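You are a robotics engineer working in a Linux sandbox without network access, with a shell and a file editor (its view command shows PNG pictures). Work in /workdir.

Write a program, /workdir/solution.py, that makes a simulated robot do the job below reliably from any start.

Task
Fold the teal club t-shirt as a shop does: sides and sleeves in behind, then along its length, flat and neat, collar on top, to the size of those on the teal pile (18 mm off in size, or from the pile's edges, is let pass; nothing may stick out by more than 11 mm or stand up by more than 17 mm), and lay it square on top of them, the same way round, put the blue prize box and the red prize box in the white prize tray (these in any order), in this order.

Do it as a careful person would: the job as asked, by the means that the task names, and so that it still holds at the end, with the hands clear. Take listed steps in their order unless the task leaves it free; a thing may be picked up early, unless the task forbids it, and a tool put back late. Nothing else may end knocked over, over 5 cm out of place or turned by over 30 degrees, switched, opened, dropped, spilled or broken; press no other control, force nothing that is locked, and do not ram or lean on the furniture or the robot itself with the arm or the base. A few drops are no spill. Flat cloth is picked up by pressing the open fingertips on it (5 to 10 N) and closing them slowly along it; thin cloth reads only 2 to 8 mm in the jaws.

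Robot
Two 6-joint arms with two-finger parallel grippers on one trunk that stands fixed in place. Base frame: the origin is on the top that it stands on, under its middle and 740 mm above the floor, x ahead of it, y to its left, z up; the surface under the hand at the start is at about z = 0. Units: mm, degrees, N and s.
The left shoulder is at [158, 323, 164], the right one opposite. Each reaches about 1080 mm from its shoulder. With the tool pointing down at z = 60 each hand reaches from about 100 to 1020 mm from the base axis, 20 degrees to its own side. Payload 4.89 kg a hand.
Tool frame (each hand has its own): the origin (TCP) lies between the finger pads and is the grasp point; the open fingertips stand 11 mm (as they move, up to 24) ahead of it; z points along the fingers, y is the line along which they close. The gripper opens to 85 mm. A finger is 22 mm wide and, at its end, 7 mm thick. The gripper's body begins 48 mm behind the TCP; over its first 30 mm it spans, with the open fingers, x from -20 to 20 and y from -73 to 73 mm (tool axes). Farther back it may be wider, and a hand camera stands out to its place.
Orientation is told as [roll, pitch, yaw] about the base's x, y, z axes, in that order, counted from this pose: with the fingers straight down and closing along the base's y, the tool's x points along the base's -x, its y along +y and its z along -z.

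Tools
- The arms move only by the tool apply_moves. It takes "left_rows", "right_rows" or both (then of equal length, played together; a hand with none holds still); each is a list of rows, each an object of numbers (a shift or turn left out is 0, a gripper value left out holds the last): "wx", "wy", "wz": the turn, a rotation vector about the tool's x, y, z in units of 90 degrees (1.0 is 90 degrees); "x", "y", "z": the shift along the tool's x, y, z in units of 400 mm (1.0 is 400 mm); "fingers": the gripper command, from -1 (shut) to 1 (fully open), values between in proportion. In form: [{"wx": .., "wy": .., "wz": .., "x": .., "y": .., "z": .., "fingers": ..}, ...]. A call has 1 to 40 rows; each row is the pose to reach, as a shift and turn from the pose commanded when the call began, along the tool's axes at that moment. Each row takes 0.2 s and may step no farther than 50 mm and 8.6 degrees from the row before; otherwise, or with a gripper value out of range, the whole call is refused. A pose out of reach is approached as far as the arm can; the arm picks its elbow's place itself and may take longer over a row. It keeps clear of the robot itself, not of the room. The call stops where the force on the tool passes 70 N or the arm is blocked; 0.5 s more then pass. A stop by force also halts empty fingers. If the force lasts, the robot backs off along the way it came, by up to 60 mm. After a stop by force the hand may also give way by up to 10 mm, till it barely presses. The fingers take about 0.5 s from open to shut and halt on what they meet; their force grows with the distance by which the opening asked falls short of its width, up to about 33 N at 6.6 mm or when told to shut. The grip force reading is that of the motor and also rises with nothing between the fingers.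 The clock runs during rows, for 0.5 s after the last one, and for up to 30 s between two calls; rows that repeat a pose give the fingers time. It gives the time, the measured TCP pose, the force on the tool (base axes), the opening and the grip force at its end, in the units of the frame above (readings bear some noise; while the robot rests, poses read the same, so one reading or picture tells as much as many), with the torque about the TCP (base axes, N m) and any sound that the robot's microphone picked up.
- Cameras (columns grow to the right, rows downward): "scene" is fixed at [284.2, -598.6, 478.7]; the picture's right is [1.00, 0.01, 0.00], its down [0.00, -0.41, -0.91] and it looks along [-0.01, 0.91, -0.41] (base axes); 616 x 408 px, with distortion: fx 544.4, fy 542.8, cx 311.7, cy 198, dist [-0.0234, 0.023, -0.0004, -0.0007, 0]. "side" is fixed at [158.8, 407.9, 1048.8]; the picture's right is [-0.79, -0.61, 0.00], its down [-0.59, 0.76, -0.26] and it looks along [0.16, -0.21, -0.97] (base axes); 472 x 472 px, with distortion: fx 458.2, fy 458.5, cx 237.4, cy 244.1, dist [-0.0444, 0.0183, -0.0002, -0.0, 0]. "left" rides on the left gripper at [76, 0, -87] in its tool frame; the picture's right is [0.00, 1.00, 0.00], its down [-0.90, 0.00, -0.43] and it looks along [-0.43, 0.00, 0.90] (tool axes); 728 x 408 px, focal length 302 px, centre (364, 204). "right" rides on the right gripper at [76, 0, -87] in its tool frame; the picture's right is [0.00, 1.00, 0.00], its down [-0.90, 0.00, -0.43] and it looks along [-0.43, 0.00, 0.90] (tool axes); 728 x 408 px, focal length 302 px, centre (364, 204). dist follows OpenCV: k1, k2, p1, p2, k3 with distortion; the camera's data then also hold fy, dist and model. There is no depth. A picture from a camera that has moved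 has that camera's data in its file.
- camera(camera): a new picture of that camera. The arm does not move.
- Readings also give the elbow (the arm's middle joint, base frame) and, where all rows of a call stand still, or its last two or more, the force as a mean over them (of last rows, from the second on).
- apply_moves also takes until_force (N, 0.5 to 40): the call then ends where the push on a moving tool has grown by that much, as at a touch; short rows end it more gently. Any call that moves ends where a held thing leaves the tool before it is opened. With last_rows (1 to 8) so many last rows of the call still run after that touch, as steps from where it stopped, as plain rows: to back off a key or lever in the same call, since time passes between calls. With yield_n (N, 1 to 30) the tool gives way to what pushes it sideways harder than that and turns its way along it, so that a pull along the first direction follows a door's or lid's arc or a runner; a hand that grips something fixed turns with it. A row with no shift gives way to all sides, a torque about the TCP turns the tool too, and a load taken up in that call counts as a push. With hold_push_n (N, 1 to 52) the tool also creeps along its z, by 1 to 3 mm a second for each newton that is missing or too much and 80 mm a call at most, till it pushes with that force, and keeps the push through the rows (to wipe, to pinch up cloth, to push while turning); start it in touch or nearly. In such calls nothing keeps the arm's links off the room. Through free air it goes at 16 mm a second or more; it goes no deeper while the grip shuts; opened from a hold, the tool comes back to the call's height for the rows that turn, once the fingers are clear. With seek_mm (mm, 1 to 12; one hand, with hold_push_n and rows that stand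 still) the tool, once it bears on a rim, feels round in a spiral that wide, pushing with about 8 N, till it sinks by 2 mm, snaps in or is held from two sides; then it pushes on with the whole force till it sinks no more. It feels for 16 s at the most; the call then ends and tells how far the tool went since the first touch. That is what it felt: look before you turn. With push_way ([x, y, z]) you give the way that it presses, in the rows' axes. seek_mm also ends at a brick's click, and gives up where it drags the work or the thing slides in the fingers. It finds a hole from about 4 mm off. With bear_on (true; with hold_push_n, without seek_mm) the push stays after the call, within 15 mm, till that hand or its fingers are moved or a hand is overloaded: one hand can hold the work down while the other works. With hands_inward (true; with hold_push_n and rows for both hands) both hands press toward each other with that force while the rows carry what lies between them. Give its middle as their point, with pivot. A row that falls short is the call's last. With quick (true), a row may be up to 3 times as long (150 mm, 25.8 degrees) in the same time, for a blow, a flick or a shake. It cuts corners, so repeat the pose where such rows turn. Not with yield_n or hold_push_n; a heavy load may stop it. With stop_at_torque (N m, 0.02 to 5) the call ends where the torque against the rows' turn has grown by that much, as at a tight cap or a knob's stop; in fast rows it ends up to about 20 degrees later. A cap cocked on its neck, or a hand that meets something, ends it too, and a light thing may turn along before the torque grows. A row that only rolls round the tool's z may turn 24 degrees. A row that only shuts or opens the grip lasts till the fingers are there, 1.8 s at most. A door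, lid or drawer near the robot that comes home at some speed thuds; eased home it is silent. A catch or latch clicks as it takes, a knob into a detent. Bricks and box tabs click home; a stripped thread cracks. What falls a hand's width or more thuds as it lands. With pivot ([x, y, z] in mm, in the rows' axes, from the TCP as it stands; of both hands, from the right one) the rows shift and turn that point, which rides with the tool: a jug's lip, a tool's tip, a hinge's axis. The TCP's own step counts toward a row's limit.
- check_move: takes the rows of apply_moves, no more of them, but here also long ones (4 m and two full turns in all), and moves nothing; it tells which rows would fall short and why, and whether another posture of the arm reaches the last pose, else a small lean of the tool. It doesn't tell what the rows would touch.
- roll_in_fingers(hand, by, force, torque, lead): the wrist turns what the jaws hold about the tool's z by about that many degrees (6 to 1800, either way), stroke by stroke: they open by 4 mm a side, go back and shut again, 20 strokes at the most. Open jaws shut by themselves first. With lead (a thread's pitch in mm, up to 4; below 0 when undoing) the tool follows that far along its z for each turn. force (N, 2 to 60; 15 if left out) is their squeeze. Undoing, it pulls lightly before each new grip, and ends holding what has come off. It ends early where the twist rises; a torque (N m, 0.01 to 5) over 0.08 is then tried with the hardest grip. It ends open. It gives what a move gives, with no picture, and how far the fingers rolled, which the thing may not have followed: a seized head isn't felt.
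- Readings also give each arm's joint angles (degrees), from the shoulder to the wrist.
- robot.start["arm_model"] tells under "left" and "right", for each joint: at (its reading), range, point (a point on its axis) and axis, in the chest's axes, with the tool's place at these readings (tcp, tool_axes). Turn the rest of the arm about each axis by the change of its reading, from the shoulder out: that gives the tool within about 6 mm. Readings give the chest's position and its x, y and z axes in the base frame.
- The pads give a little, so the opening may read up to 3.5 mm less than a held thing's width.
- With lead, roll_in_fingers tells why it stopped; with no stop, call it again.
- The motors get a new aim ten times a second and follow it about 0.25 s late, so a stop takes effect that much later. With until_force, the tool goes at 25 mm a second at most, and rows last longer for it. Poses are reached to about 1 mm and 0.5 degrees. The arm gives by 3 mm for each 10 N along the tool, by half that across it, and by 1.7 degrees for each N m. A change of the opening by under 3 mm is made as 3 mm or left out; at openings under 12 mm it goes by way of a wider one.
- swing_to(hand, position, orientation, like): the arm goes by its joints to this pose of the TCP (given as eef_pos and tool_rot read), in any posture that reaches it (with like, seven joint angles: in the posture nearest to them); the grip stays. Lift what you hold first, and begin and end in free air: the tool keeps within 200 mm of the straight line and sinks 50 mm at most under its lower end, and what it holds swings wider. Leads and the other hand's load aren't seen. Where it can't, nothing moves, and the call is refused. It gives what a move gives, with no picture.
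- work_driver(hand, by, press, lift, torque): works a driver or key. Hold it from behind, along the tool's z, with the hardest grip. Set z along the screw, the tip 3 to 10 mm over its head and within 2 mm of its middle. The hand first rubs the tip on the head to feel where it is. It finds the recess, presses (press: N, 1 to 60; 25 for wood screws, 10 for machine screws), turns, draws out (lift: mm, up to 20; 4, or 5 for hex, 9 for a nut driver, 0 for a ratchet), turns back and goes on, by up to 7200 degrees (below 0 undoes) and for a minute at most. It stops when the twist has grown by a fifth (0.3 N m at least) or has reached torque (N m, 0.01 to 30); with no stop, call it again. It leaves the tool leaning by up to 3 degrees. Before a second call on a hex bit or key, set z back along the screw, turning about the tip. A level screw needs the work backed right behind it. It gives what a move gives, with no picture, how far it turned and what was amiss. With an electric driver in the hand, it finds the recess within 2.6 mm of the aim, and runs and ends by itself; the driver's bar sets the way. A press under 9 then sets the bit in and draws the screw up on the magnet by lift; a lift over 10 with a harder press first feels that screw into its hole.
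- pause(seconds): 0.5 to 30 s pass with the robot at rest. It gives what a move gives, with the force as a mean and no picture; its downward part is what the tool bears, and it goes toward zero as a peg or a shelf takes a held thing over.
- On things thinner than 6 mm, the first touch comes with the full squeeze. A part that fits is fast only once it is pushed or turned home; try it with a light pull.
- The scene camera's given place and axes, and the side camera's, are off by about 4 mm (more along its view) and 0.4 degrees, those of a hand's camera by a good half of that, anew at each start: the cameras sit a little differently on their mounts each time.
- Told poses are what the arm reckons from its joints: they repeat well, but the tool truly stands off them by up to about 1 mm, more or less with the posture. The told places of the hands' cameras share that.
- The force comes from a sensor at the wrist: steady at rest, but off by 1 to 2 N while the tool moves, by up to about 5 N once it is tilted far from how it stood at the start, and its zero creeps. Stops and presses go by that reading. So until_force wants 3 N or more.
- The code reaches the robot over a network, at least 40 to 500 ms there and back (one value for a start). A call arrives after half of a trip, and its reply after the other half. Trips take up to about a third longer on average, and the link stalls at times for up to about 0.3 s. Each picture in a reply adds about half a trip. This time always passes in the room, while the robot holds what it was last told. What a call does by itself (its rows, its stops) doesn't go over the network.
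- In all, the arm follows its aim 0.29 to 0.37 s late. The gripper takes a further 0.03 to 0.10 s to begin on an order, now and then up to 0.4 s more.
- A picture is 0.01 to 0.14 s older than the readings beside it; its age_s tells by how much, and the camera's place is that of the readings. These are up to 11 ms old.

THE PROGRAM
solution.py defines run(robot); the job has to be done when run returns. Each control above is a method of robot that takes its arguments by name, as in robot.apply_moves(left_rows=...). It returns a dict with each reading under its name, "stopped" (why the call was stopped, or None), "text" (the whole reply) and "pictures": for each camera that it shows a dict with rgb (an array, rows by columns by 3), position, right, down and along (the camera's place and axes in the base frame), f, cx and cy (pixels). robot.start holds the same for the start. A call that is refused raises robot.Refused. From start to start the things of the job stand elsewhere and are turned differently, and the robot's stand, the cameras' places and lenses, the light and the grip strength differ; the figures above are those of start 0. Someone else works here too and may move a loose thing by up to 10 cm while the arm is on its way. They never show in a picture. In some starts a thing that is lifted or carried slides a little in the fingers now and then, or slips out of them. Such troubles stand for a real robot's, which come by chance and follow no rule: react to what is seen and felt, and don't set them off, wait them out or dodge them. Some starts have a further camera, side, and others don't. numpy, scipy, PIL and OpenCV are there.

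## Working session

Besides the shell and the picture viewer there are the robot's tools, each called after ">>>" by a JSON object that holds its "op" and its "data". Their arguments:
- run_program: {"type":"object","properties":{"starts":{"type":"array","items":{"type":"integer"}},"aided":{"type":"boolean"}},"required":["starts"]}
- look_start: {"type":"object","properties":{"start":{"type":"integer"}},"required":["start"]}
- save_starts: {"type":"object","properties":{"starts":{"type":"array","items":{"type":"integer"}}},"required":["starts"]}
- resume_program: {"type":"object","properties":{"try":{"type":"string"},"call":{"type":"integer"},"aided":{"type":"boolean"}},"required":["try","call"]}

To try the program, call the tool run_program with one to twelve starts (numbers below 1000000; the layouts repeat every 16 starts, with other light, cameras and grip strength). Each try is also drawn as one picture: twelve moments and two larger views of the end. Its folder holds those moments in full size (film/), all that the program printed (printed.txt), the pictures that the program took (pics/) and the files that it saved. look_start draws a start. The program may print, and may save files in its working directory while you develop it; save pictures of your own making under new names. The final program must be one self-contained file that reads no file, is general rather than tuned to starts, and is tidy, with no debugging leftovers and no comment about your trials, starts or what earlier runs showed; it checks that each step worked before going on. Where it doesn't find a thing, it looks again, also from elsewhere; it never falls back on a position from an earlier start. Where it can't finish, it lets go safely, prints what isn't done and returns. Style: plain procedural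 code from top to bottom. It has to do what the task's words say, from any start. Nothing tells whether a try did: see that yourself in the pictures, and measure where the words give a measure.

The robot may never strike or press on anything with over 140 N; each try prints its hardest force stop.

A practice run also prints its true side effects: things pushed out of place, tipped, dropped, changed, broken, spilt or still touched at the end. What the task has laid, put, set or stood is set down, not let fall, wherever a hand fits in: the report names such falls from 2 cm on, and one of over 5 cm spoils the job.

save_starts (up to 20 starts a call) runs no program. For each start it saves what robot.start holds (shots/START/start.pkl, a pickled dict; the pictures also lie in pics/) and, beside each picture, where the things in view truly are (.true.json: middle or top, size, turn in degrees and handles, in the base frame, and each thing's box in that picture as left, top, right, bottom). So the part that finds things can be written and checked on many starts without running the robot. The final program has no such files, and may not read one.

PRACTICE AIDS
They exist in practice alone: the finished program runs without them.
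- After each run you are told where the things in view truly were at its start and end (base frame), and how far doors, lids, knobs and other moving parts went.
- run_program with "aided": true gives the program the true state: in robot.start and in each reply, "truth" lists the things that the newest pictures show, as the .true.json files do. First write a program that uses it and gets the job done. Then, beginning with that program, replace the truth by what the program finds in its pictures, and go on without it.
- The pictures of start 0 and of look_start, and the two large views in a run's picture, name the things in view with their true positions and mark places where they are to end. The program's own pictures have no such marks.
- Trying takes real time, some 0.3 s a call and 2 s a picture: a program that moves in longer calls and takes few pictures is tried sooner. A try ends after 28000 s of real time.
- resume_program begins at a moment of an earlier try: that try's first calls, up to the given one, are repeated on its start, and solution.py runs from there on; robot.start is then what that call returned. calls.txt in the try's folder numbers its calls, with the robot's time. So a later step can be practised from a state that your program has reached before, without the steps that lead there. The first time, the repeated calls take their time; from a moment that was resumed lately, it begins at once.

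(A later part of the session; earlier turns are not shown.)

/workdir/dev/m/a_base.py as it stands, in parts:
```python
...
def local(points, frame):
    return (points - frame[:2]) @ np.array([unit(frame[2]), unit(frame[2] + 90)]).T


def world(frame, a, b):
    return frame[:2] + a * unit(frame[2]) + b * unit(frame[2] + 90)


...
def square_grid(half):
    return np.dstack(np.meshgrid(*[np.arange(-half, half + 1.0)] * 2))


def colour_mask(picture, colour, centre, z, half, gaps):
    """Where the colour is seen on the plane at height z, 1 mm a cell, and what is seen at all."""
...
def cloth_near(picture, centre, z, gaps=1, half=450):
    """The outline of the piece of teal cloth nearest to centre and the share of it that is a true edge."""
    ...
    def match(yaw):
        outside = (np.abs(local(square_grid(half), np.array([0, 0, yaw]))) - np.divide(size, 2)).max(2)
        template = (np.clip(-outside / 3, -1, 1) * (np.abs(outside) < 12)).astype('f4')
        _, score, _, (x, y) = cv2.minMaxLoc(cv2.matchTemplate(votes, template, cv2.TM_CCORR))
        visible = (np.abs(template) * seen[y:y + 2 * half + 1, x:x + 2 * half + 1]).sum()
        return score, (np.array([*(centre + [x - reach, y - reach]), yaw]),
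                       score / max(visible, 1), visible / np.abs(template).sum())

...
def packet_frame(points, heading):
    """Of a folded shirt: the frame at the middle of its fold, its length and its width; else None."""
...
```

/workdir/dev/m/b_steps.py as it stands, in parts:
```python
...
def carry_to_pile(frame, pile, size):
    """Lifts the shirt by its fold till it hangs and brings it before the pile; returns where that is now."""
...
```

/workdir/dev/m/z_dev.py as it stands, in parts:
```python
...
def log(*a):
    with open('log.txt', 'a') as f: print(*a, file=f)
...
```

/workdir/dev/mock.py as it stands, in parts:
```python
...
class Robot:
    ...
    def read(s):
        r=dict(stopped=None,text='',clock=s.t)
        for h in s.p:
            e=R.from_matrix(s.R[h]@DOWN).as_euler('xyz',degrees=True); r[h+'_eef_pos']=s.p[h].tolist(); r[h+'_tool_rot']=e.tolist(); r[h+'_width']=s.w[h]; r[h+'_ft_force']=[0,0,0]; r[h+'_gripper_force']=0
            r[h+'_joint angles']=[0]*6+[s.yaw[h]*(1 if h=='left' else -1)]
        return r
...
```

View /workdir/v/t.png

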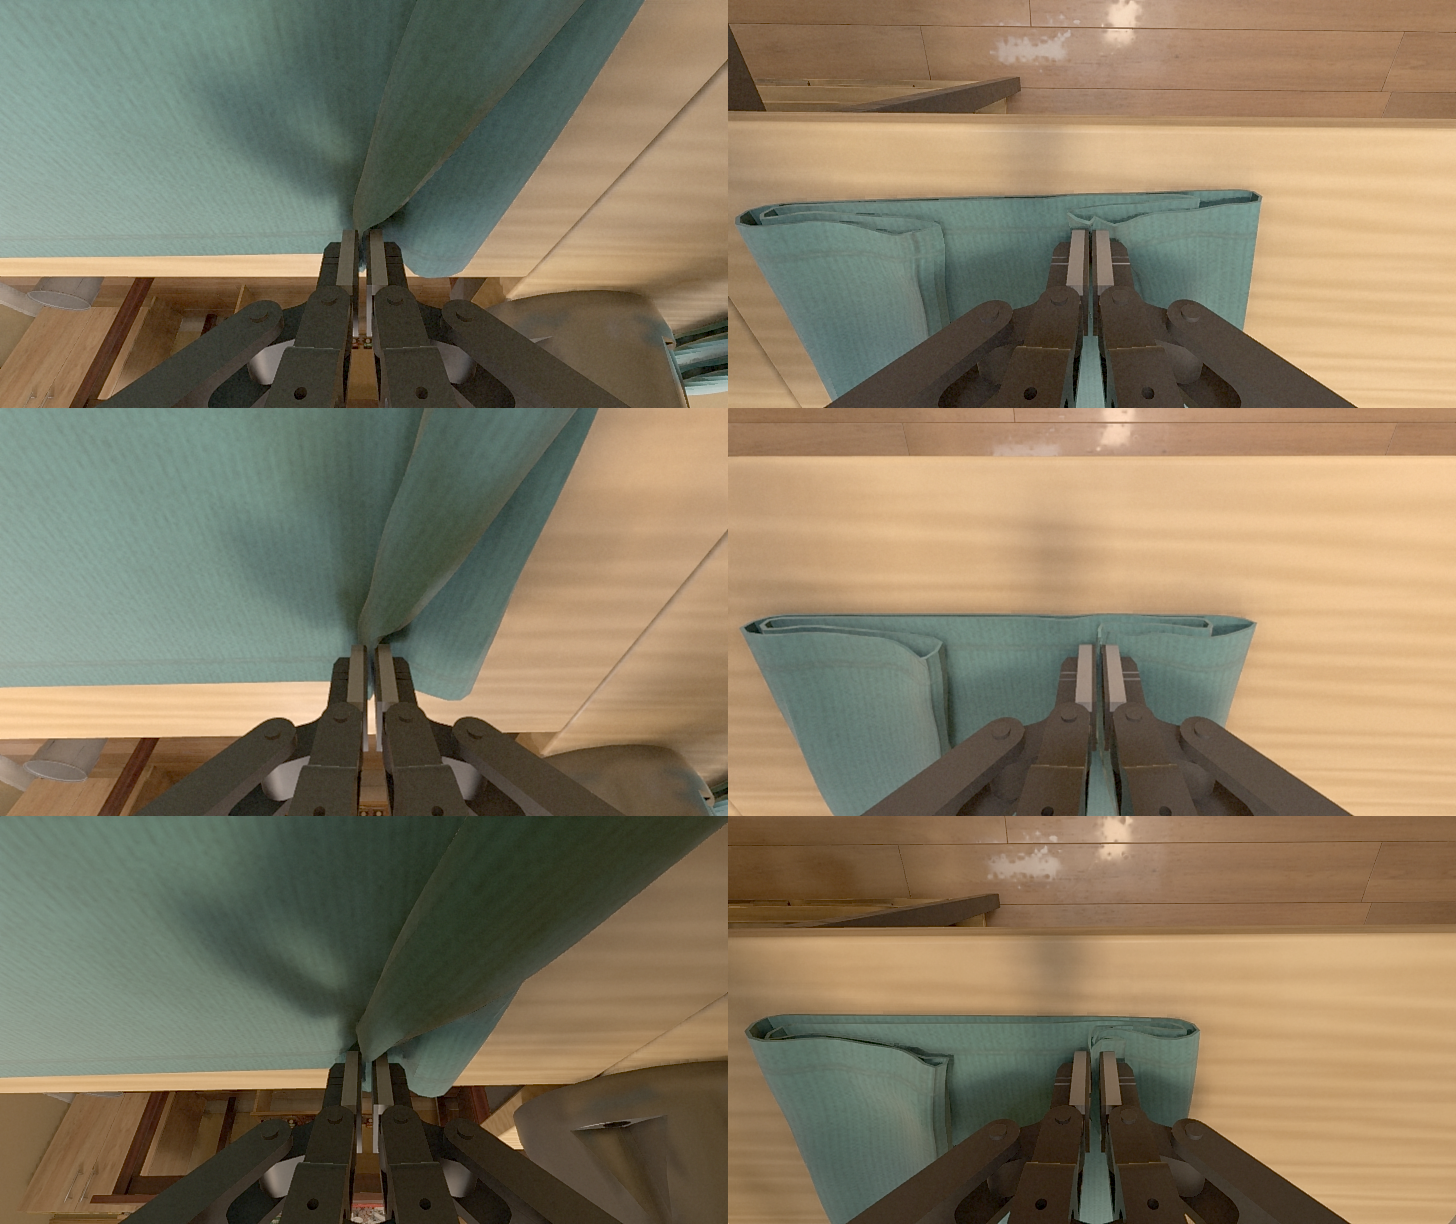

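```bash
cd /workdir; cat > dev/heldm.py <<'E'
#!/usr/bin/env python3
import sys,glob,re,pickle
exec(open('/workdir/dev/m/a_base.py').read())
for r in sys.argv[1:]:
  for d in sorted(glob.glob('/workdir/runs/%s*'%r)):
    L=open(d+'/log.txt').read().split('\n'); frame=None
    for i,l in enumerate(L):
        m=re.search(r'(?:FRAME|^SHAPE) \[(.*?)\]',l)
        if m: frame=np.array([float(x) for x in m.group(1).split()])
        m=re.match(r'PIC (p\d+_<lambda>)',l)
        if m and L[i-2].startswith('PINCH'):
            q=eval(re.search(r'q=(\[.*?\])',L[i-1]).group(1))
            if q[0]>330: continue
            side=1 if abs(q[3])<90 else -1
            pic=pickle.load(open(d+'/'+m.group(1)+'.pkl','rb'))['pic']; centre=world(frame,20,side*100)
            mask,_=colour_mask(pic,'teal',centre,5,60,1)
            a,b=local(square_grid(60)[mask>0]+centre,frame).T
            e=(side*b)[(a<35)]; e=np.percentile(e,99.5)
            sh=next(x for x in L[i:] if x.startswith('SHAPE')); f2=np.array([float(x) for x in re.search(r'\[(.*?)\]',sh).group(1).split()]); P={int(k):(int(u),int(v)) for k,u,v in re.findall(r'(\d+):(-?\d+)/(-?\d+)',sh)}
            hb=local(np.array(q[:2]),frame)[1]; drift=local(f2[:2],frame)[1]*side
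            st=next((x for x in L if x.startswith('STRIP')),''); S={int(k):(int(u),int(v)) for k,u,v in re.findall(r'(\d+):(-?\d+)/(-?\d+)',st)}
            print(d[-12:],'L' if side>0 else 'R','hand %.0f held edge %.0f later %d drift %.0f diff %.0f strip %s'%(side*hb,e,abs(P[15][side<0]),drift,abs(P[15][side<0])-e,S and abs(S[15][side<0])))
E
python3 dev/heldm.py 032 033 | sort -k2,2 -s
```

```text
032_start164 L hand 54 held edge 107 later 98 drift 10 diff -9 strip 97
032_start165 L hand 55 held edge 103 later 99 drift 10 diff -4 strip 98
032_start166 L hand 53 held edge 104 later 97 drift 12 diff -7 strip 95
032_start167 L hand 55 held edge 107 later 97 drift 9 diff -10 strip 96
032_start168 L hand 53 held edge 103 later 101 drift 10 diff -2 strip 100
032_start169 L hand 53 held edge 107 later 97 drift 10 diff -10 strip 96
032_start170 L hand 55 held edge 98 later 95 drift 8 diff -3 strip 92
032_start171 L hand 55 held edge 106 later 97 drift 11 diff -9 strip 95
032_start172 L hand 51 held edge 95 later 100 drift 1 diff 5 strip 99
032_start173 L hand 53 held edge 120 later 118 drift 2 diff -2 strip 96
032_start174 L hand 53 held edge 108 later 97 drift 11 diff -11 strip 97
032_start175 L hand 55 held edge 112 later 111 drift 8 diff -1 strip 110
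033_start176 L hand 39 held edge 113 later 117 drift -3 diff 4 strip 119
033_start177 L hand 52 held edge 107 later 99 drift 8 diff -8 strip 99
033_start178 L hand 52 held edge 105 later 98 drift 9 diff -7 strip 100
033_start179 L hand 51 held edge 115 later 111 drift 8 diff -4 strip 110
033_start180 L hand 45 held edge 117 later 107 drift 4 diff -10 strip 105
033_start181 L hand 40 held edge 110 later 107 drift 3 diff -3 strip 103
033_start183 L hand 61 held edge 103 later 98 drift 10 diff -5 strip 102
033_start184 L hand 63 held edge 114 later 104 drift 10 diff -10 strip 104
033_start185 L hand 41 held edge 99 later 90 drift 13 diff -9 strip 89
033_start186 L hand 54 held edge 117 later 111 drift 8 diff -6 strip 108
033_start187 L hand 41 held edge 99 later 95 drift 9 diff -4 strip 94
032_start164 R hand 49 held edge 99 later 90 drift 9 diff -9 strip 90
032_start165 R hand 52 held edge 106 later 98 drift 7 diff -8 strip 98
032_start166 R hand 50 held edge 115 later 111 drift 6 diff -4 strip 112
032_start167 R hand 53 held edge 103 later 91 drift 8 diff -12 strip 91
032_start168 R hand 31 held edge 98 later 88 drift 4 diff -10 strip 90
032_start169 R hand 50 held edge 105 later 99 drift 6 diff -6 strip 98
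032_start170 R hand 56 held edge 105 later 101 drift 6 diff -4 strip 101
032_start171 R hand 54 held edge 106 later 96 drift 10 diff -10 strip 96
032_start172 R hand 45 held edge 104 later 97 drift 8 diff -7 strip 97
032_start173 R hand 51 held edge 105 later 100 drift 4 diff -5 strip 103
032_start174 R hand 51 held edge 109 later 98 drift 4 diff -11 strip 97
032_start175 R hand 34 held edge 87 later 88 drift -3 diff 1 strip 87
033_start176 R hand 54 held edge 113 later 102 drift 9 diff -11 strip 100
033_start177 R hand 55 held edge 108 later 97 drift 10 diff -11 strip 95
033_start178 R hand 56 held edge 109 later 98 drift 10 diff -11 strip 95
033_start179 R hand 55 held edge 106 later 98 drift 9 diff -8 strip 95
033_start180 R hand 52 held edge 110 later 100 drift 7 diff -10 strip 98
033_start181 R hand 57 held edge 122 later 109 drift 8 diff -13 strip 98
033_start182 R hand 56 held edge 109 later 99 drift 9 diff -10 strip {}
033_start183 R hand 55 held edge 103 later 92 drift 13 diff -11 strip 88
033_start184 R hand 55 held edge 110 later 91 drift 15 diff -19 strip 89
033_start185 R hand 54 held edge 110 later 102 drift 9 diff -8 strip 101
033_start186 R hand 56 held edge 160 later 175 drift 5 diff 15 strip 95
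033_start186 R hand 56 held edge 108 later 101 drift 5 diff -7 strip 95
033_start187 R hand 55 held edge 120 later 106 drift 13 diff -14 strip 98
```

```bash
cd /workdir; cat > dev/heldm.py <<'E'
#!/usr/bin/env python3
import sys,glob,re,pickle
exec(open('/workdir/dev/m/a_base.py').read())
for r in sys.argv[1:]:
  for d in sorted(glob.glob('/workdir/runs/%s*'%r)):
    L=open(d+'/log.txt').read().split('\n'); frame=None
    for i,l in enumerate(L):
        m=re.search(r'(?:FRAME|^SHAPE) \[(.*?)\]',l)
        if m: frame=np.array([float(x) for x in m.group(1).split()])
        m=re.match(r'PIC (p\d+_<lambda>)',l)
        if m and L[i-2].startswith('PINCH'):
            q=eval(re.search(r'q=(\[.*?\])',L[i-1]).group(1))
            if q[0]>330 or abs(q[3])>90: continue
            pic=pickle.load(open(d+'/'+m.group(1)+'.pkl','rb'))['pic']; centre=world(frame,20,0)
            mask,seen=colour_mask(pic,'teal',centre,5,150,1)
            a,b=local(square_grid(150)[mask>0]+centre,frame).T
            lo,hi=np.percentile(b[a<25],[0.2,99.8])
            a,b=local(square_grid(150)[seen>0]+centre,frame).T
            sh=next(x for x in L[i:] if x.startswith('SHAPE')); P={int(k):(int(u),int(v)) for k,u,v in re.findall(r'(\d+):(-?\d+)/(-?\d+)',sh)}
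            print(d[-12:],'held %.0f/%.0f (view to %.0f) width %.0f later %d diff %.0f'%(hi,lo,b[(a>5)&(a<15)].min(),hi-lo,P[15][0]-P[15][1],P[15][0]-P[15][1]-hi+lo))
E
python3 dev/heldm.py 033
```

```text
033_start176 held 113/-114 (view to -120) width 227 later 218 diff -9
033_start177 held 107/-93 (view to -108) width 200 later 194 diff -6
033_start178 held 104/-99 (view to -109) width 203 later 195 diff -8
033_start179 held 114/-98 (view to -109) width 212 later 206 diff -6
033_start180 held 117/-113 (view to -111) width 230 later 206 diff -24
033_start181 held 110/-98 (view to -115) width 208 later 205 diff -3
033_start183 held 103/-86 (view to -100) width 189 later 188 diff -1
033_start184 held 114/-86 (view to -92) width 200 later 193 diff -7
033_start185 held 99/-106 (view to -118) width 205 later 190 diff -15
033_start186 held 116/-95 (view to -103) width 211 later 206 diff -5
033_start187 held 99/-101 (view to -115) width 200 later 193 diff -7
```

```bash
cd /workdir; python3 - <<'E'
import glob,re,numpy as np
from numpy import array
for d in sorted(glob.glob('runs/03[23]_*')):
    L=open(d+'/log.txt').read().split('\n'); l=[x for x in L if x.startswith('PILE')][0]
    a,b=eval('('+l[5:].replace(')) ([',')), ([')+')')
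    m=[x for x in L if x.startswith('MOUNT')][0]
    pk=[x for x in L if x.startswith('PACKET')]
    e=[x for x in L if x.startswith('ENDp')]
    s=''
    if e:
        T=eval(e[0][5:]); c=np.array(b[0][:2]); u=np.array([np.cos(np.radians(b[1]+90)),np.sin(np.radians(b[1]+90))]); v=np.array([-u[1],u[0]])
        C=np.array([[(np.array(p[:2])-c)@u,(np.array(p[:2])-c)@v] for p in T['corners']]); F=C[C[:,0]<0]; n=np.array(T['neck'][:2])-c
        ln=float(pk[-1].split()[-2]); al=max(-7-(max(ln,470-ln)-239)/2,-15)
        s='packet %.0f along %.0f | fold a %.0f (rel aim %.0f) b %.0f w %.0f neck %.0f %.0f len %.0f (%.0f)'%(ln,al,F[:,0].mean(),F[:,0].mean()-b[2][0]-(al if '033' in d else 0),F[:,1].mean(),np.ptp(F[:,1]),n@u,n@v,n@u-F[:,0].mean(),n@u-F[:,0].mean()-ln)
    print(d[-12:],b[0][:2],b[1],'err',b[2],b[3],'len %.0f w %.0f mid %.1f'%(a[1],a[2],b[2][0]+a[1]/2),re.search(r"'right': array\((.*?)\)",m).group(1)[:30].replace(' ',''),s)
E
```

```text
032_start164 [89.0, 214.0] -89.0 err [-112.3   -1.5] -0.1 len 234 w 210 mid 4.9 [-0.58758317,-0.99141753] packet 236 along -6 | fold a -109 (rel aim 4) b -2 w 188 neck 123 20 len 232 (-4)
032_start165 [86.0, 196.0] -90.0 err [-115.   -1.] 0.1 len 235 w 206 mid 2.6 [1.11993512,-4.7979306] packet 237 along -6 | fold a -106 (rel aim 9) b -0 w 187 neck 128 17 len 234 (-3)
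032_start166 [85.0, 202.0] -90.0 err [-111.    -1.2] -0.1 len 228 w 205 mid 3.0 [3.00025397,-0.26778737] packet 243 along -9 | fold a -100 (rel aim 11) b 0 w 192 neck 130 10 len 230 (-13)
032_start167 [32.0, 177.0] -87.0 err [-114.2   -0.4] -0.7 len 236 w 208 mid 3.8 [2.1369884,1.36609603] packet 215 along -15 | fold a -115 (rel aim -0) b 1 w 187 neck 99 2 len 214 (-1)
032_start168 [82.0, 216.0] -89.0 err [-115.     0.6] -0.5 len 238 w 209 mid 3.8 [-2.23067751,3.34889692] packet 252 along -14 | fold a -109 (rel aim 6) b 4 w 194 neck 132 14 len 241 (-11)
032_start169 [81.0, 209.0] -88.0 err [-114.6    0.8] -0.5 len 234 w 205 mid 2.6 [-0.17179382,-2.07532794] packet 239 along -7 | fold a -105 (rel aim 10) b -4 w 186 neck 127 21 len 231 (-8)
032_start170 [82.0, 217.0] -85.0 err [-1.181e+02  1.000e-01] -0.1 len 238 w 208 mid 0.8 [1.54304945,0.38622015] packet 239 along -7 | fold a -114 (rel aim 4) b 4 w 195 neck 123 -6 len 237 (-2)
032_start171 [85.0, 198.0] -86.0 err [-114.8   -0.4] 0.3 len 233 w 208 mid 1.7 [2.62725794,1.34103197] packet 239 along -7 | fold a -107 (rel aim 8) b 4 w 196 neck 125 2 len 232 (-6)
032_start172 [82.0, 218.0] -88.0 err [-112.9    0.3] -0.3 len 233 w 207 mid 3.4 [0.58970472,0.99133721] packet 240 along -8 | fold a -107 (rel aim 6) b -2 w 188 neck 123 19 len 230 (-10)
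032_start173 [86.0, 206.0] -92.0 err [-113.1   -2.7] 0.3 len 233 w 208 mid 3.3 [-2.99936073,0.27217031] packet 240 along -8 | fold a -115 (rel aim -1) b -2 w 184 neck 129 15 len 243 (3)
032_start174 [86.0, 206.0] -92.0 err [-112.7   -1.1] -0.1 len 231 w 206 mid 2.8 [0.27064491,3.11186735] packet 242 along -8 | fold a -109 (rel aim 4) b 1 w 192 neck 125 15 len 234 (-8)
032_start175 [79.0, 199.0] -90.0 err [-110.9    1. ] -0.8 len 232 w 207 mid 5.2 [0.49962034,-0.04902083] packet 237 along -6 | fold a -107 (rel aim 4) b 0 w 195 neck 123 18 len 230 (-7)
033_start176 [84.0, 201.0] -93.0 err [-111.    -0.2] -0.5 len 233 w 211 mid 5.5 [0.25774287,3.11315106] packet 247 along -11 | fold a -117 (rel aim 5) b -6 w 203 neck 125 -7 len 241 (-6)
033_start177 [87.0, 190.0] -87.0 err [-117.1   -0.7] -0.6 len 237 w 208 mid 1.4 [0.58942387,0.98994256] packet 237 along -6 | fold a -116 (rel aim 7) b 0 w 192 neck 114 -19 len 230 (-7)
033_start178 [80.0, 193.0] -92.0 err [-1.164e+02  1.000e-01] -0.1 len 236 w 206 mid 1.4 [-3.54254974,-0.20886498] packet 238 along -7 | fold a -117 (rel aim 6) b -3 w 192 neck 119 -4 len 236 (-2)
033_start179 [89.0, 215.0] -90.0 err [-112.3    0.3] -0.2 len 230 w 205 mid 2.8 [0.04483625,0.51821509] packet 243 along -9 | fold a -122 (rel aim -1) b -8 w 209 neck 119 -7 len 242 (-1)
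033_start180 [89.0, 214.0] -89.0 err [-111.9   -0.7] -0.1 len 233 w 209 mid 4.6 [2.45927594,-0.73807087] packet 280 along -15 | fold a -122 (rel aim 5) b -16 w 187 neck 131 -12 len 253 (-27)
033_start181 [86.0, 196.0] -90.0 err [-113.    -1.4] 0.3 len 234 w 207 mid 4.2 [0.24016431,-3.15882888] packet 242 along -8 | fold a -120 (rel aim 1) b -8 w 201 neck 124 0 len 244 (3)
033_start182 [85.0, 202.0] -90.0 err [-111.    -1.5] -0.3 len 231 w 208 mid 4.4 [2.806116,3.40021527] 
033_start183 [32.0, 177.0] -87.0 err [-117.    -0.8] -0.5 len 239 w 210 mid 2.5 [-1.27670462,2.7345097] packet 249 along -12 | fold a -126 (rel aim 3) b -4 w 198 neck 123 -12 len 248 (-1)
033_start184 [82.0, 216.0] -89.0 err [-1.125e+02 -1.000e-01] -0.5 len 232 w 207 mid 3.5 [-2.83460116,2.34177952] packet 240 along -7 | fold a -115 (rel aim 5) b -4 w 195 neck 123 -8 len 238 (-2)
033_start185 [81.0, 209.0] -88.0 err [-110.9   -0.7] -0.6 len 231 w 209 mid 4.8 [0.91090489,-1.12908758] packet 240 along -7 | fold a -111 (rel aim 7) b -1 w 197 neck 122 -7 len 233 (-7)
033_start186 [82.0, 217.0] -85.0 err [-117.6    0.9] -0.0 len 237 w 207 mid 0.8 [2.79898792,3.40792715] packet 235 along -5 | fold a -125 (rel aim -3) b -3 w 197 neck 110 -14 len 235 (0)
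033_start187 [85.0, 198.0] -86.0 err [-113.4   -2.3] 0.1 len 232 w 207 mid 2.6 [3.68160873,1.7449067] packet 232 along -6 | fold a -117 (rel aim 3) b -4 w 199 neck 112 -12 len 229 (-3)
```

```bash
cd /workdir; cat > dev/skew.py <<'E'
#!/usr/bin/env python3
import sys,glob,re,pickle
exec(open('/workdir/dev/m/a_base.py').read())
rows=[]
for r in sys.argv[1:]:
  for d in sorted(glob.glob('/workdir/runs/%s*'%r)):
    if not glob.glob(d+'/endp.pkl'): continue
    L=open(d+'/log.txt').read().split('\n')
    i=max(i for i,l in enumerate(L) if l.startswith('PACKET')); name=L[i-1].split()[1]
    D=pickle.load(open(d+'/'+name+'.pkl','rb')); sh=lambda D:[o for o in D['truth'] if o['name'].startswith('teal')][0]; T=sh(D)
    pts,_=cloth_near(D['pic'],np.array(T['centre'][:2]),10,15); f,ln,w=packet_frame(pts,123)
    a,b=local(pts,f).T; k=(a<25)&(np.abs(b)<80); sl=np.degrees(np.arctan(np.polyfit(b[k],a[k],1)[0]))
    nb=local(np.array(T['neck'][:2]),f)[1]; k=(a>ln-50)&(a<ln-25); mid=(b[k].max()+b[k].min())/2; wid=np.ptp(b[k])
    E=pickle.load(open(d+'/endp.pkl','rb')); TE=sh(E); P=max([o for o in E['truth'] if o['name'].startswith('folded')],key=lambda o:o['centre'][2]); pf=np.r_[P['centre'][:2],P['yaw']+90]
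    C=local(np.array(TE['corners'])[:,:2],pf); n=local(np.array(TE['neck'][:2]),pf); F=C[C[:,0]<0]; F=F[np.argsort(F[:,1])]; S=C[C[:,0]>0]
    H=sh(pickle.load(open(glob.glob(d+'/p*carry_to_pile.pkl')[0],'rb'))); hn=local(np.array(H['neck'][:2]),pf)
    h=[l for l in L if l.startswith('[') and ' r q=' in l and ' l q=' in l][3]; qs=[eval(x) for x in re.findall(r'q=(\[.*?\])',h)]; hm=local((np.array(qs[0][:2])+qs[1][:2])/2,pf)
    sc=[l for l in L if l.startswith('SCOOP')][0]
    print(d[-12:],'fold slope %5.1f neck in packet %4.0f shoulders mid %4.0f w %.0f | hang neck-hands %4.0f | end neck %4.0f fold %4.0f shoulders %4.0f w %.0f fold slope %4.1f | neck-fold+packet %4.0f'%(sl,nb,mid,wid,hn[1]-hm[1],n[1],F[:,1].mean(),S[:,1].mean(),np.ptp(S[:,1]),np.degrees(np.arctan2(F[1,0]-F[0,0],F[1,1]-F[0,1])),n[1]-F[:,1].mean()+nb),sc)
E
python3 dev/skew.py 032 033
```

```text
032_start164 fold slope  -4.6 neck in packet   -8 shoulders mid    1 w 202 | hang neck-hands    3 | end neck   20 fold   -2 shoulders   10 w 204 fold slope  0.7 | neck-fold+packet   14 SCOOP [8.3 8.8]
032_start165 fold slope  -3.4 neck in packet   -4 shoulders mid    0 w 211 | hang neck-hands    7 | end neck   17 fold   -0 shoulders    8 w 199 fold slope -0.6 | neck-fold+packet   13 SCOOP [7.6 8.8]
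032_start166 fold slope   0.8 neck in packet  -12 shoulders mid   -1 w 203 | hang neck-hands    5 | end neck   10 fold    0 shoulders    2 w 217 fold slope -0.6 | neck-fold+packet   -2 SCOOP [7.6 8. ]
032_start167 fold slope  -9.1 neck in packet   -5 shoulders mid    0 w 207 | hang neck-hands   11 | end neck    2 fold    1 shoulders    6 w 204 fold slope  3.3 | neck-fold+packet   -4 SCOOP [6.8 8.1]
032_start168 fold slope  -2.9 neck in packet   -4 shoulders mid   -2 w 194 | hang neck-hands  -67 | end neck   14 fold    4 shoulders   18 w 198 fold slope -1.4 | neck-fold+packet    5 SCOOP [6.  7.2]
032_start169 fold slope  -0.6 neck in packet   -9 shoulders mid   -2 w 211 | hang neck-hands   11 | end neck   21 fold   -4 shoulders   17 w 213 fold slope -6.9 | neck-fold+packet   15 SCOOP [8.3 6.8]
032_start170 fold slope  -3.2 neck in packet   -1 shoulders mid   -1 w 202 | hang neck-hands   -1 | end neck   -6 fold    4 shoulders    3 w 207 fold slope  4.4 | neck-fold+packet  -10 SCOOP [6.9 8.5]
032_start171 fold slope  -3.1 neck in packet   -7 shoulders mid   -3 w 201 | hang neck-hands    4 | end neck    2 fold    4 shoulders    4 w 204 fold slope -0.1 | neck-fold+packet   -9 SCOOP [6.7 8.1]
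032_start172 fold slope  -1.1 neck in packet   -9 shoulders mid   -2 w 205 | hang neck-hands  -45 | end neck   19 fold   -2 shoulders   10 w 206 fold slope -1.7 | neck-fold+packet   12 SCOOP [6.5 7.2]
032_start173 fold slope  -0.4 neck in packet   -9 shoulders mid   -3 w 206 | hang neck-hands    8 | end neck   15 fold   -2 shoulders   10 w 214 fold slope -2.3 | neck-fold+packet    9 SCOOP [7.3 8.4]
032_start174 fold slope   0.7 neck in packet   -9 shoulders mid   -2 w 199 | hang neck-hands    8 | end neck   15 fold    1 shoulders    8 w 214 fold slope -1.4 | neck-fold+packet    5 SCOOP [6.9 8.7]
032_start175 fold slope  -1.4 neck in packet   -7 shoulders mid   -0 w 203 | hang neck-hands    9 | end neck   18 fold    0 shoulders    8 w 202 fold slope -2.3 | neck-fold+packet   10 SCOOP [7.6 8. ]
033_start176 fold slope  -1.1 neck in packet    9 shoulders mid   -2 w 207 | hang neck-hands   -6 | end neck   -7 fold   -6 shoulders   11 w 207 fold slope -0.2 | neck-fold+packet    7 SCOOP [7.3 8.8]
033_start177 fold slope   0.0 neck in packet    7 shoulders mid   -3 w 216 | hang neck-hands  -16 | end neck  -19 fold    0 shoulders   -9 w 221 fold slope  2.4 | neck-fold+packet  -12 SCOOP [7.1 6.5]
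033_start178 fold slope  -3.3 neck in packet   12 shoulders mid    1 w 204 | hang neck-hands   -3 | end neck   -4 fold   -3 shoulders   -5 w 225 fold slope  2.8 | neck-fold+packet   11 SCOOP [6.4 8.4]
033_start179 fold slope  -1.5 neck in packet    7 shoulders mid   -3 w 210 | hang neck-hands   -8 | end neck   -7 fold   -9 shoulders   -2 w 211 fold slope  1.9 | neck-fold+packet    8 SCOOP [8.3 8.1]
033_start180 fold slope   4.4 neck in packet   -5 shoulders mid  -10 w 204 | hang neck-hands   -9 | end neck  -12 fold  -16 shoulders   -8 w 213 fold slope -4.8 | neck-fold+packet   -1 SCOOP [8.9 6.8]
033_start181 fold slope  -1.4 neck in packet    5 shoulders mid   -3 w 201 | hang neck-hands   -3 | end neck    0 fold   -8 shoulders   11 w 210 fold slope -0.9 | neck-fold+packet   13 SCOOP [7.2 8.1]
033_start183 fold slope  -2.1 neck in packet    4 shoulders mid    0 w 209 | hang neck-hands   -2 | end neck  -12 fold   -4 shoulders   -8 w 219 fold slope  3.3 | neck-fold+packet   -4 SCOOP [7.1 6.8]
033_start184 fold slope  -1.8 neck in packet    8 shoulders mid   -2 w 214 | hang neck-hands   -7 | end neck   -8 fold   -4 shoulders    5 w 212 fold slope -0.2 | neck-fold+packet    4 SCOOP [8.8 8.4]
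033_start185 fold slope  -3.8 neck in packet    8 shoulders mid   -5 w 204 | hang neck-hands   -4 | end neck   -7 fold   -1 shoulders    6 w 211 fold slope  2.0 | neck-fold+packet    2 SCOOP [6. 6.]
033_start186 fold slope  -0.8 neck in packet    6 shoulders mid   -1 w 214 | hang neck-hands   -4 | end neck  -14 fold   -3 shoulders   -5 w 209 fold slope  3.0 | neck-fold+packet   -5 SCOOP [7.6 8.4]
033_start187 fold slope  -0.8 neck in packet    8 shoulders mid   -2 w 200 | hang neck-hands   -1 | end neck  -12 fold   -4 shoulders    3 w 212 fold slope  1.7 | neck-fold+packet    1 SCOOP [8.4 6.8]
```

```bash
cd /workdir; cat > dev/union.py <<'E'
#!/usr/bin/env python3
# outline of pile+shirt in the true pile frame, from the picture of lies_square
import sys,glob,re,pickle,os
exec(open('/workdir/dev/m/a_base.py').read())
for r in sys.argv[1:]:
  for d in sorted(glob.glob('/workdir/runs/%s*'%r)):
    if not glob.glob(d+'/endp.pkl'): continue
    L=open(d+'/log.txt').read().split('\n')
    i=[i for i,l in enumerate(L) if l.startswith('SQUARE')][0]; name=[l for l in L[:i] if l.startswith('PIC')][-1].split()[1]
    E=pickle.load(open(d+'/'+name+'.pkl','rb')); sh=lambda D:[o for o in D['truth'] if o['name'].startswith('teal')][0]; TE=sh(E)
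    P=max([o for o in E['truth'] if o['name'].startswith('folded')],key=lambda o:o['centre'][2]); pf=np.r_[P['centre'][:2],P['yaw']+90]
    pts,_=cloth_near(E['pic'],pf[:2],float(os.environ.get('Z',50)),15,320); a,b=local(pts,pf).T
    C=local(np.array(TE['corners'])[:,:2],pf); S=C[C[:,0]>0]; S=S[np.argsort(-S[:,1])]
    print(d[-12:],' '.join('%d:%.0f/%.0f'%(x,b[abs(a-x)<15].max(),b[abs(a-x)<15].min()) for x in (-90,-50,-10,30,60,90)),'a %.0f..%.0f'%(a[abs(b)<80].min(),a.max()),'true shoulders',S.round().astype(int).tolist())
E
python3 dev/union.py 032 033
```

```text
032_start164 -90:106/-105 -50:111/-104 -10:115/-102 30:118/-102 60:119/-101 90:119/-100 a -122..134 true shoulders [[115, 112], [117, -92]]
032_start165 -90:103/-97 -50:109/-96 -10:113/-98 30:116/-102 60:117/-102 90:117/-101 a -114..138 true shoulders [[113, 108], [115, -91]]
032_start166 -90:98/-103 -50:108/-108 -10:120/-108 30:122/-109 60:128/-109 90:125/-107 a -115..131 true shoulders [[120, 110], [125, -107]]
032_start167 -90:103/-102 -50:100/-104 -10:102/-107 30:105/-110 60:107/-111 90:108/-111 a -125..134 true shoulders [[129, 108], [106, -96]]
032_start168 -90:115/-98 -50:114/-98 -10:119/-100 30:122/-101 60:123/-100 90:122/-99 a -120..140 true shoulders [[124, 117], [130, -81]]
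032_start169 -90:101/-99 -50:107/-98 -10:115/-97 30:121/-98 60:124/-97 90:123/-97 a -115..142 true shoulders [[104, 123], [111, -90]]
032_start170 -90:111/-98 -50:111/-99 -10:115/-105 30:116/-107 60:117/-108 90:115/-105 a -130..137 true shoulders [[114, 106], [100, -100]]
032_start171 -90:108/-100 -50:107/-100 -10:112/-103 30:116/-104 60:117/-105 90:118/-106 a -119..132 true shoulders [[119, 106], [111, -98]]
032_start172 -90:103/-99 -50:108/-101 -10:114/-101 30:118/-101 60:118/-101 90:117/-98 a -121..129 true shoulders [[108, 113], [116, -93]]
032_start173 -90:100/-105 -50:108/-104 -10:114/-104 30:117/-103 60:120/-104 90:120/-102 a -119..138 true shoulders [[114, 117], [119, -97]]
032_start174 -90:105/-97 -50:108/-99 -10:112/-103 30:116/-104 60:116/-105 90:116/-104 a -117..134 true shoulders [[112, 115], [122, -99]]
032_start175 -90:104/-100 -50:106/-100 -10:112/-99 30:115/-98 60:115/-98 90:115/-97 a -114..134 true shoulders [[112, 109], [114, -93]]
033_start176 -90:108/-114 -50:115/-114 -10:120/-114 30:126/-126 60:129/-126 90:122/-122 a -128..136 true shoulders [[106, 115], [122, -93]]
033_start177 -90:101/-112 -50:103/-114 -10:110/-114 30:113/-118 60:113/-120 90:113/-119 a -125..129 true shoulders [[106, 102], [104, -120]]
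033_start178 -90:100/-110 -50:102/-113 -10:105/-115 30:109/-117 60:109/-116 90:109/-116 a -124..126 true shoulders [[103, 108], [108, -117]]
033_start179 -90:103/-112 -50:104/-112 -10:107/-113 30:110/-114 60:110/-114 90:107/-111 a -127..126 true shoulders [[102, 103], [106, -108]]
033_start180 -90:96/-119 -50:106/-119 -10:113/-117 30:116/-115 60:119/-115 90:103/-114 a -131..139 true shoulders [[119, 99], [132, -114]]
033_start181 -90:106/-107 -50:110/-108 -10:113/-108 30:119/-106 60:119/-104 90:118/-102 a -129..134 true shoulders [[101, 116], [122, -94]]
033_start183 -90:99/-113 -50:100/-118 -10:103/-121 30:108/-124 60:109/-124 90:108/-122 a -136..132 true shoulders [[106, 102], [109, -118]]
033_start184 -90:96/-111 -50:100/-110 -10:103/-110 30:109/-110 60:112/-109 90:112/-110 a -125..131 true shoulders [[104, 111], [119, -101]]
033_start185 -90:105/-111 -50:107/-111 -10:112/-108 30:117/-108 60:119/-109 90:120/-108 a -124..130 true shoulders [[109, 111], [115, -100]]
033_start186 -90:102/-108 -50:103/-109 -10:107/-110 30:110/-109 60:114/-111 90:108/-110 a -134..121 true shoulders [[99, 100], [99, -109]]
033_start187 -90:97/-113 -50:100/-114 -10:103/-113 30:105/-111 60:109/-110 90:110/-109 a -127..122 true shoulders [[92, 109], [104, -104]]
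```

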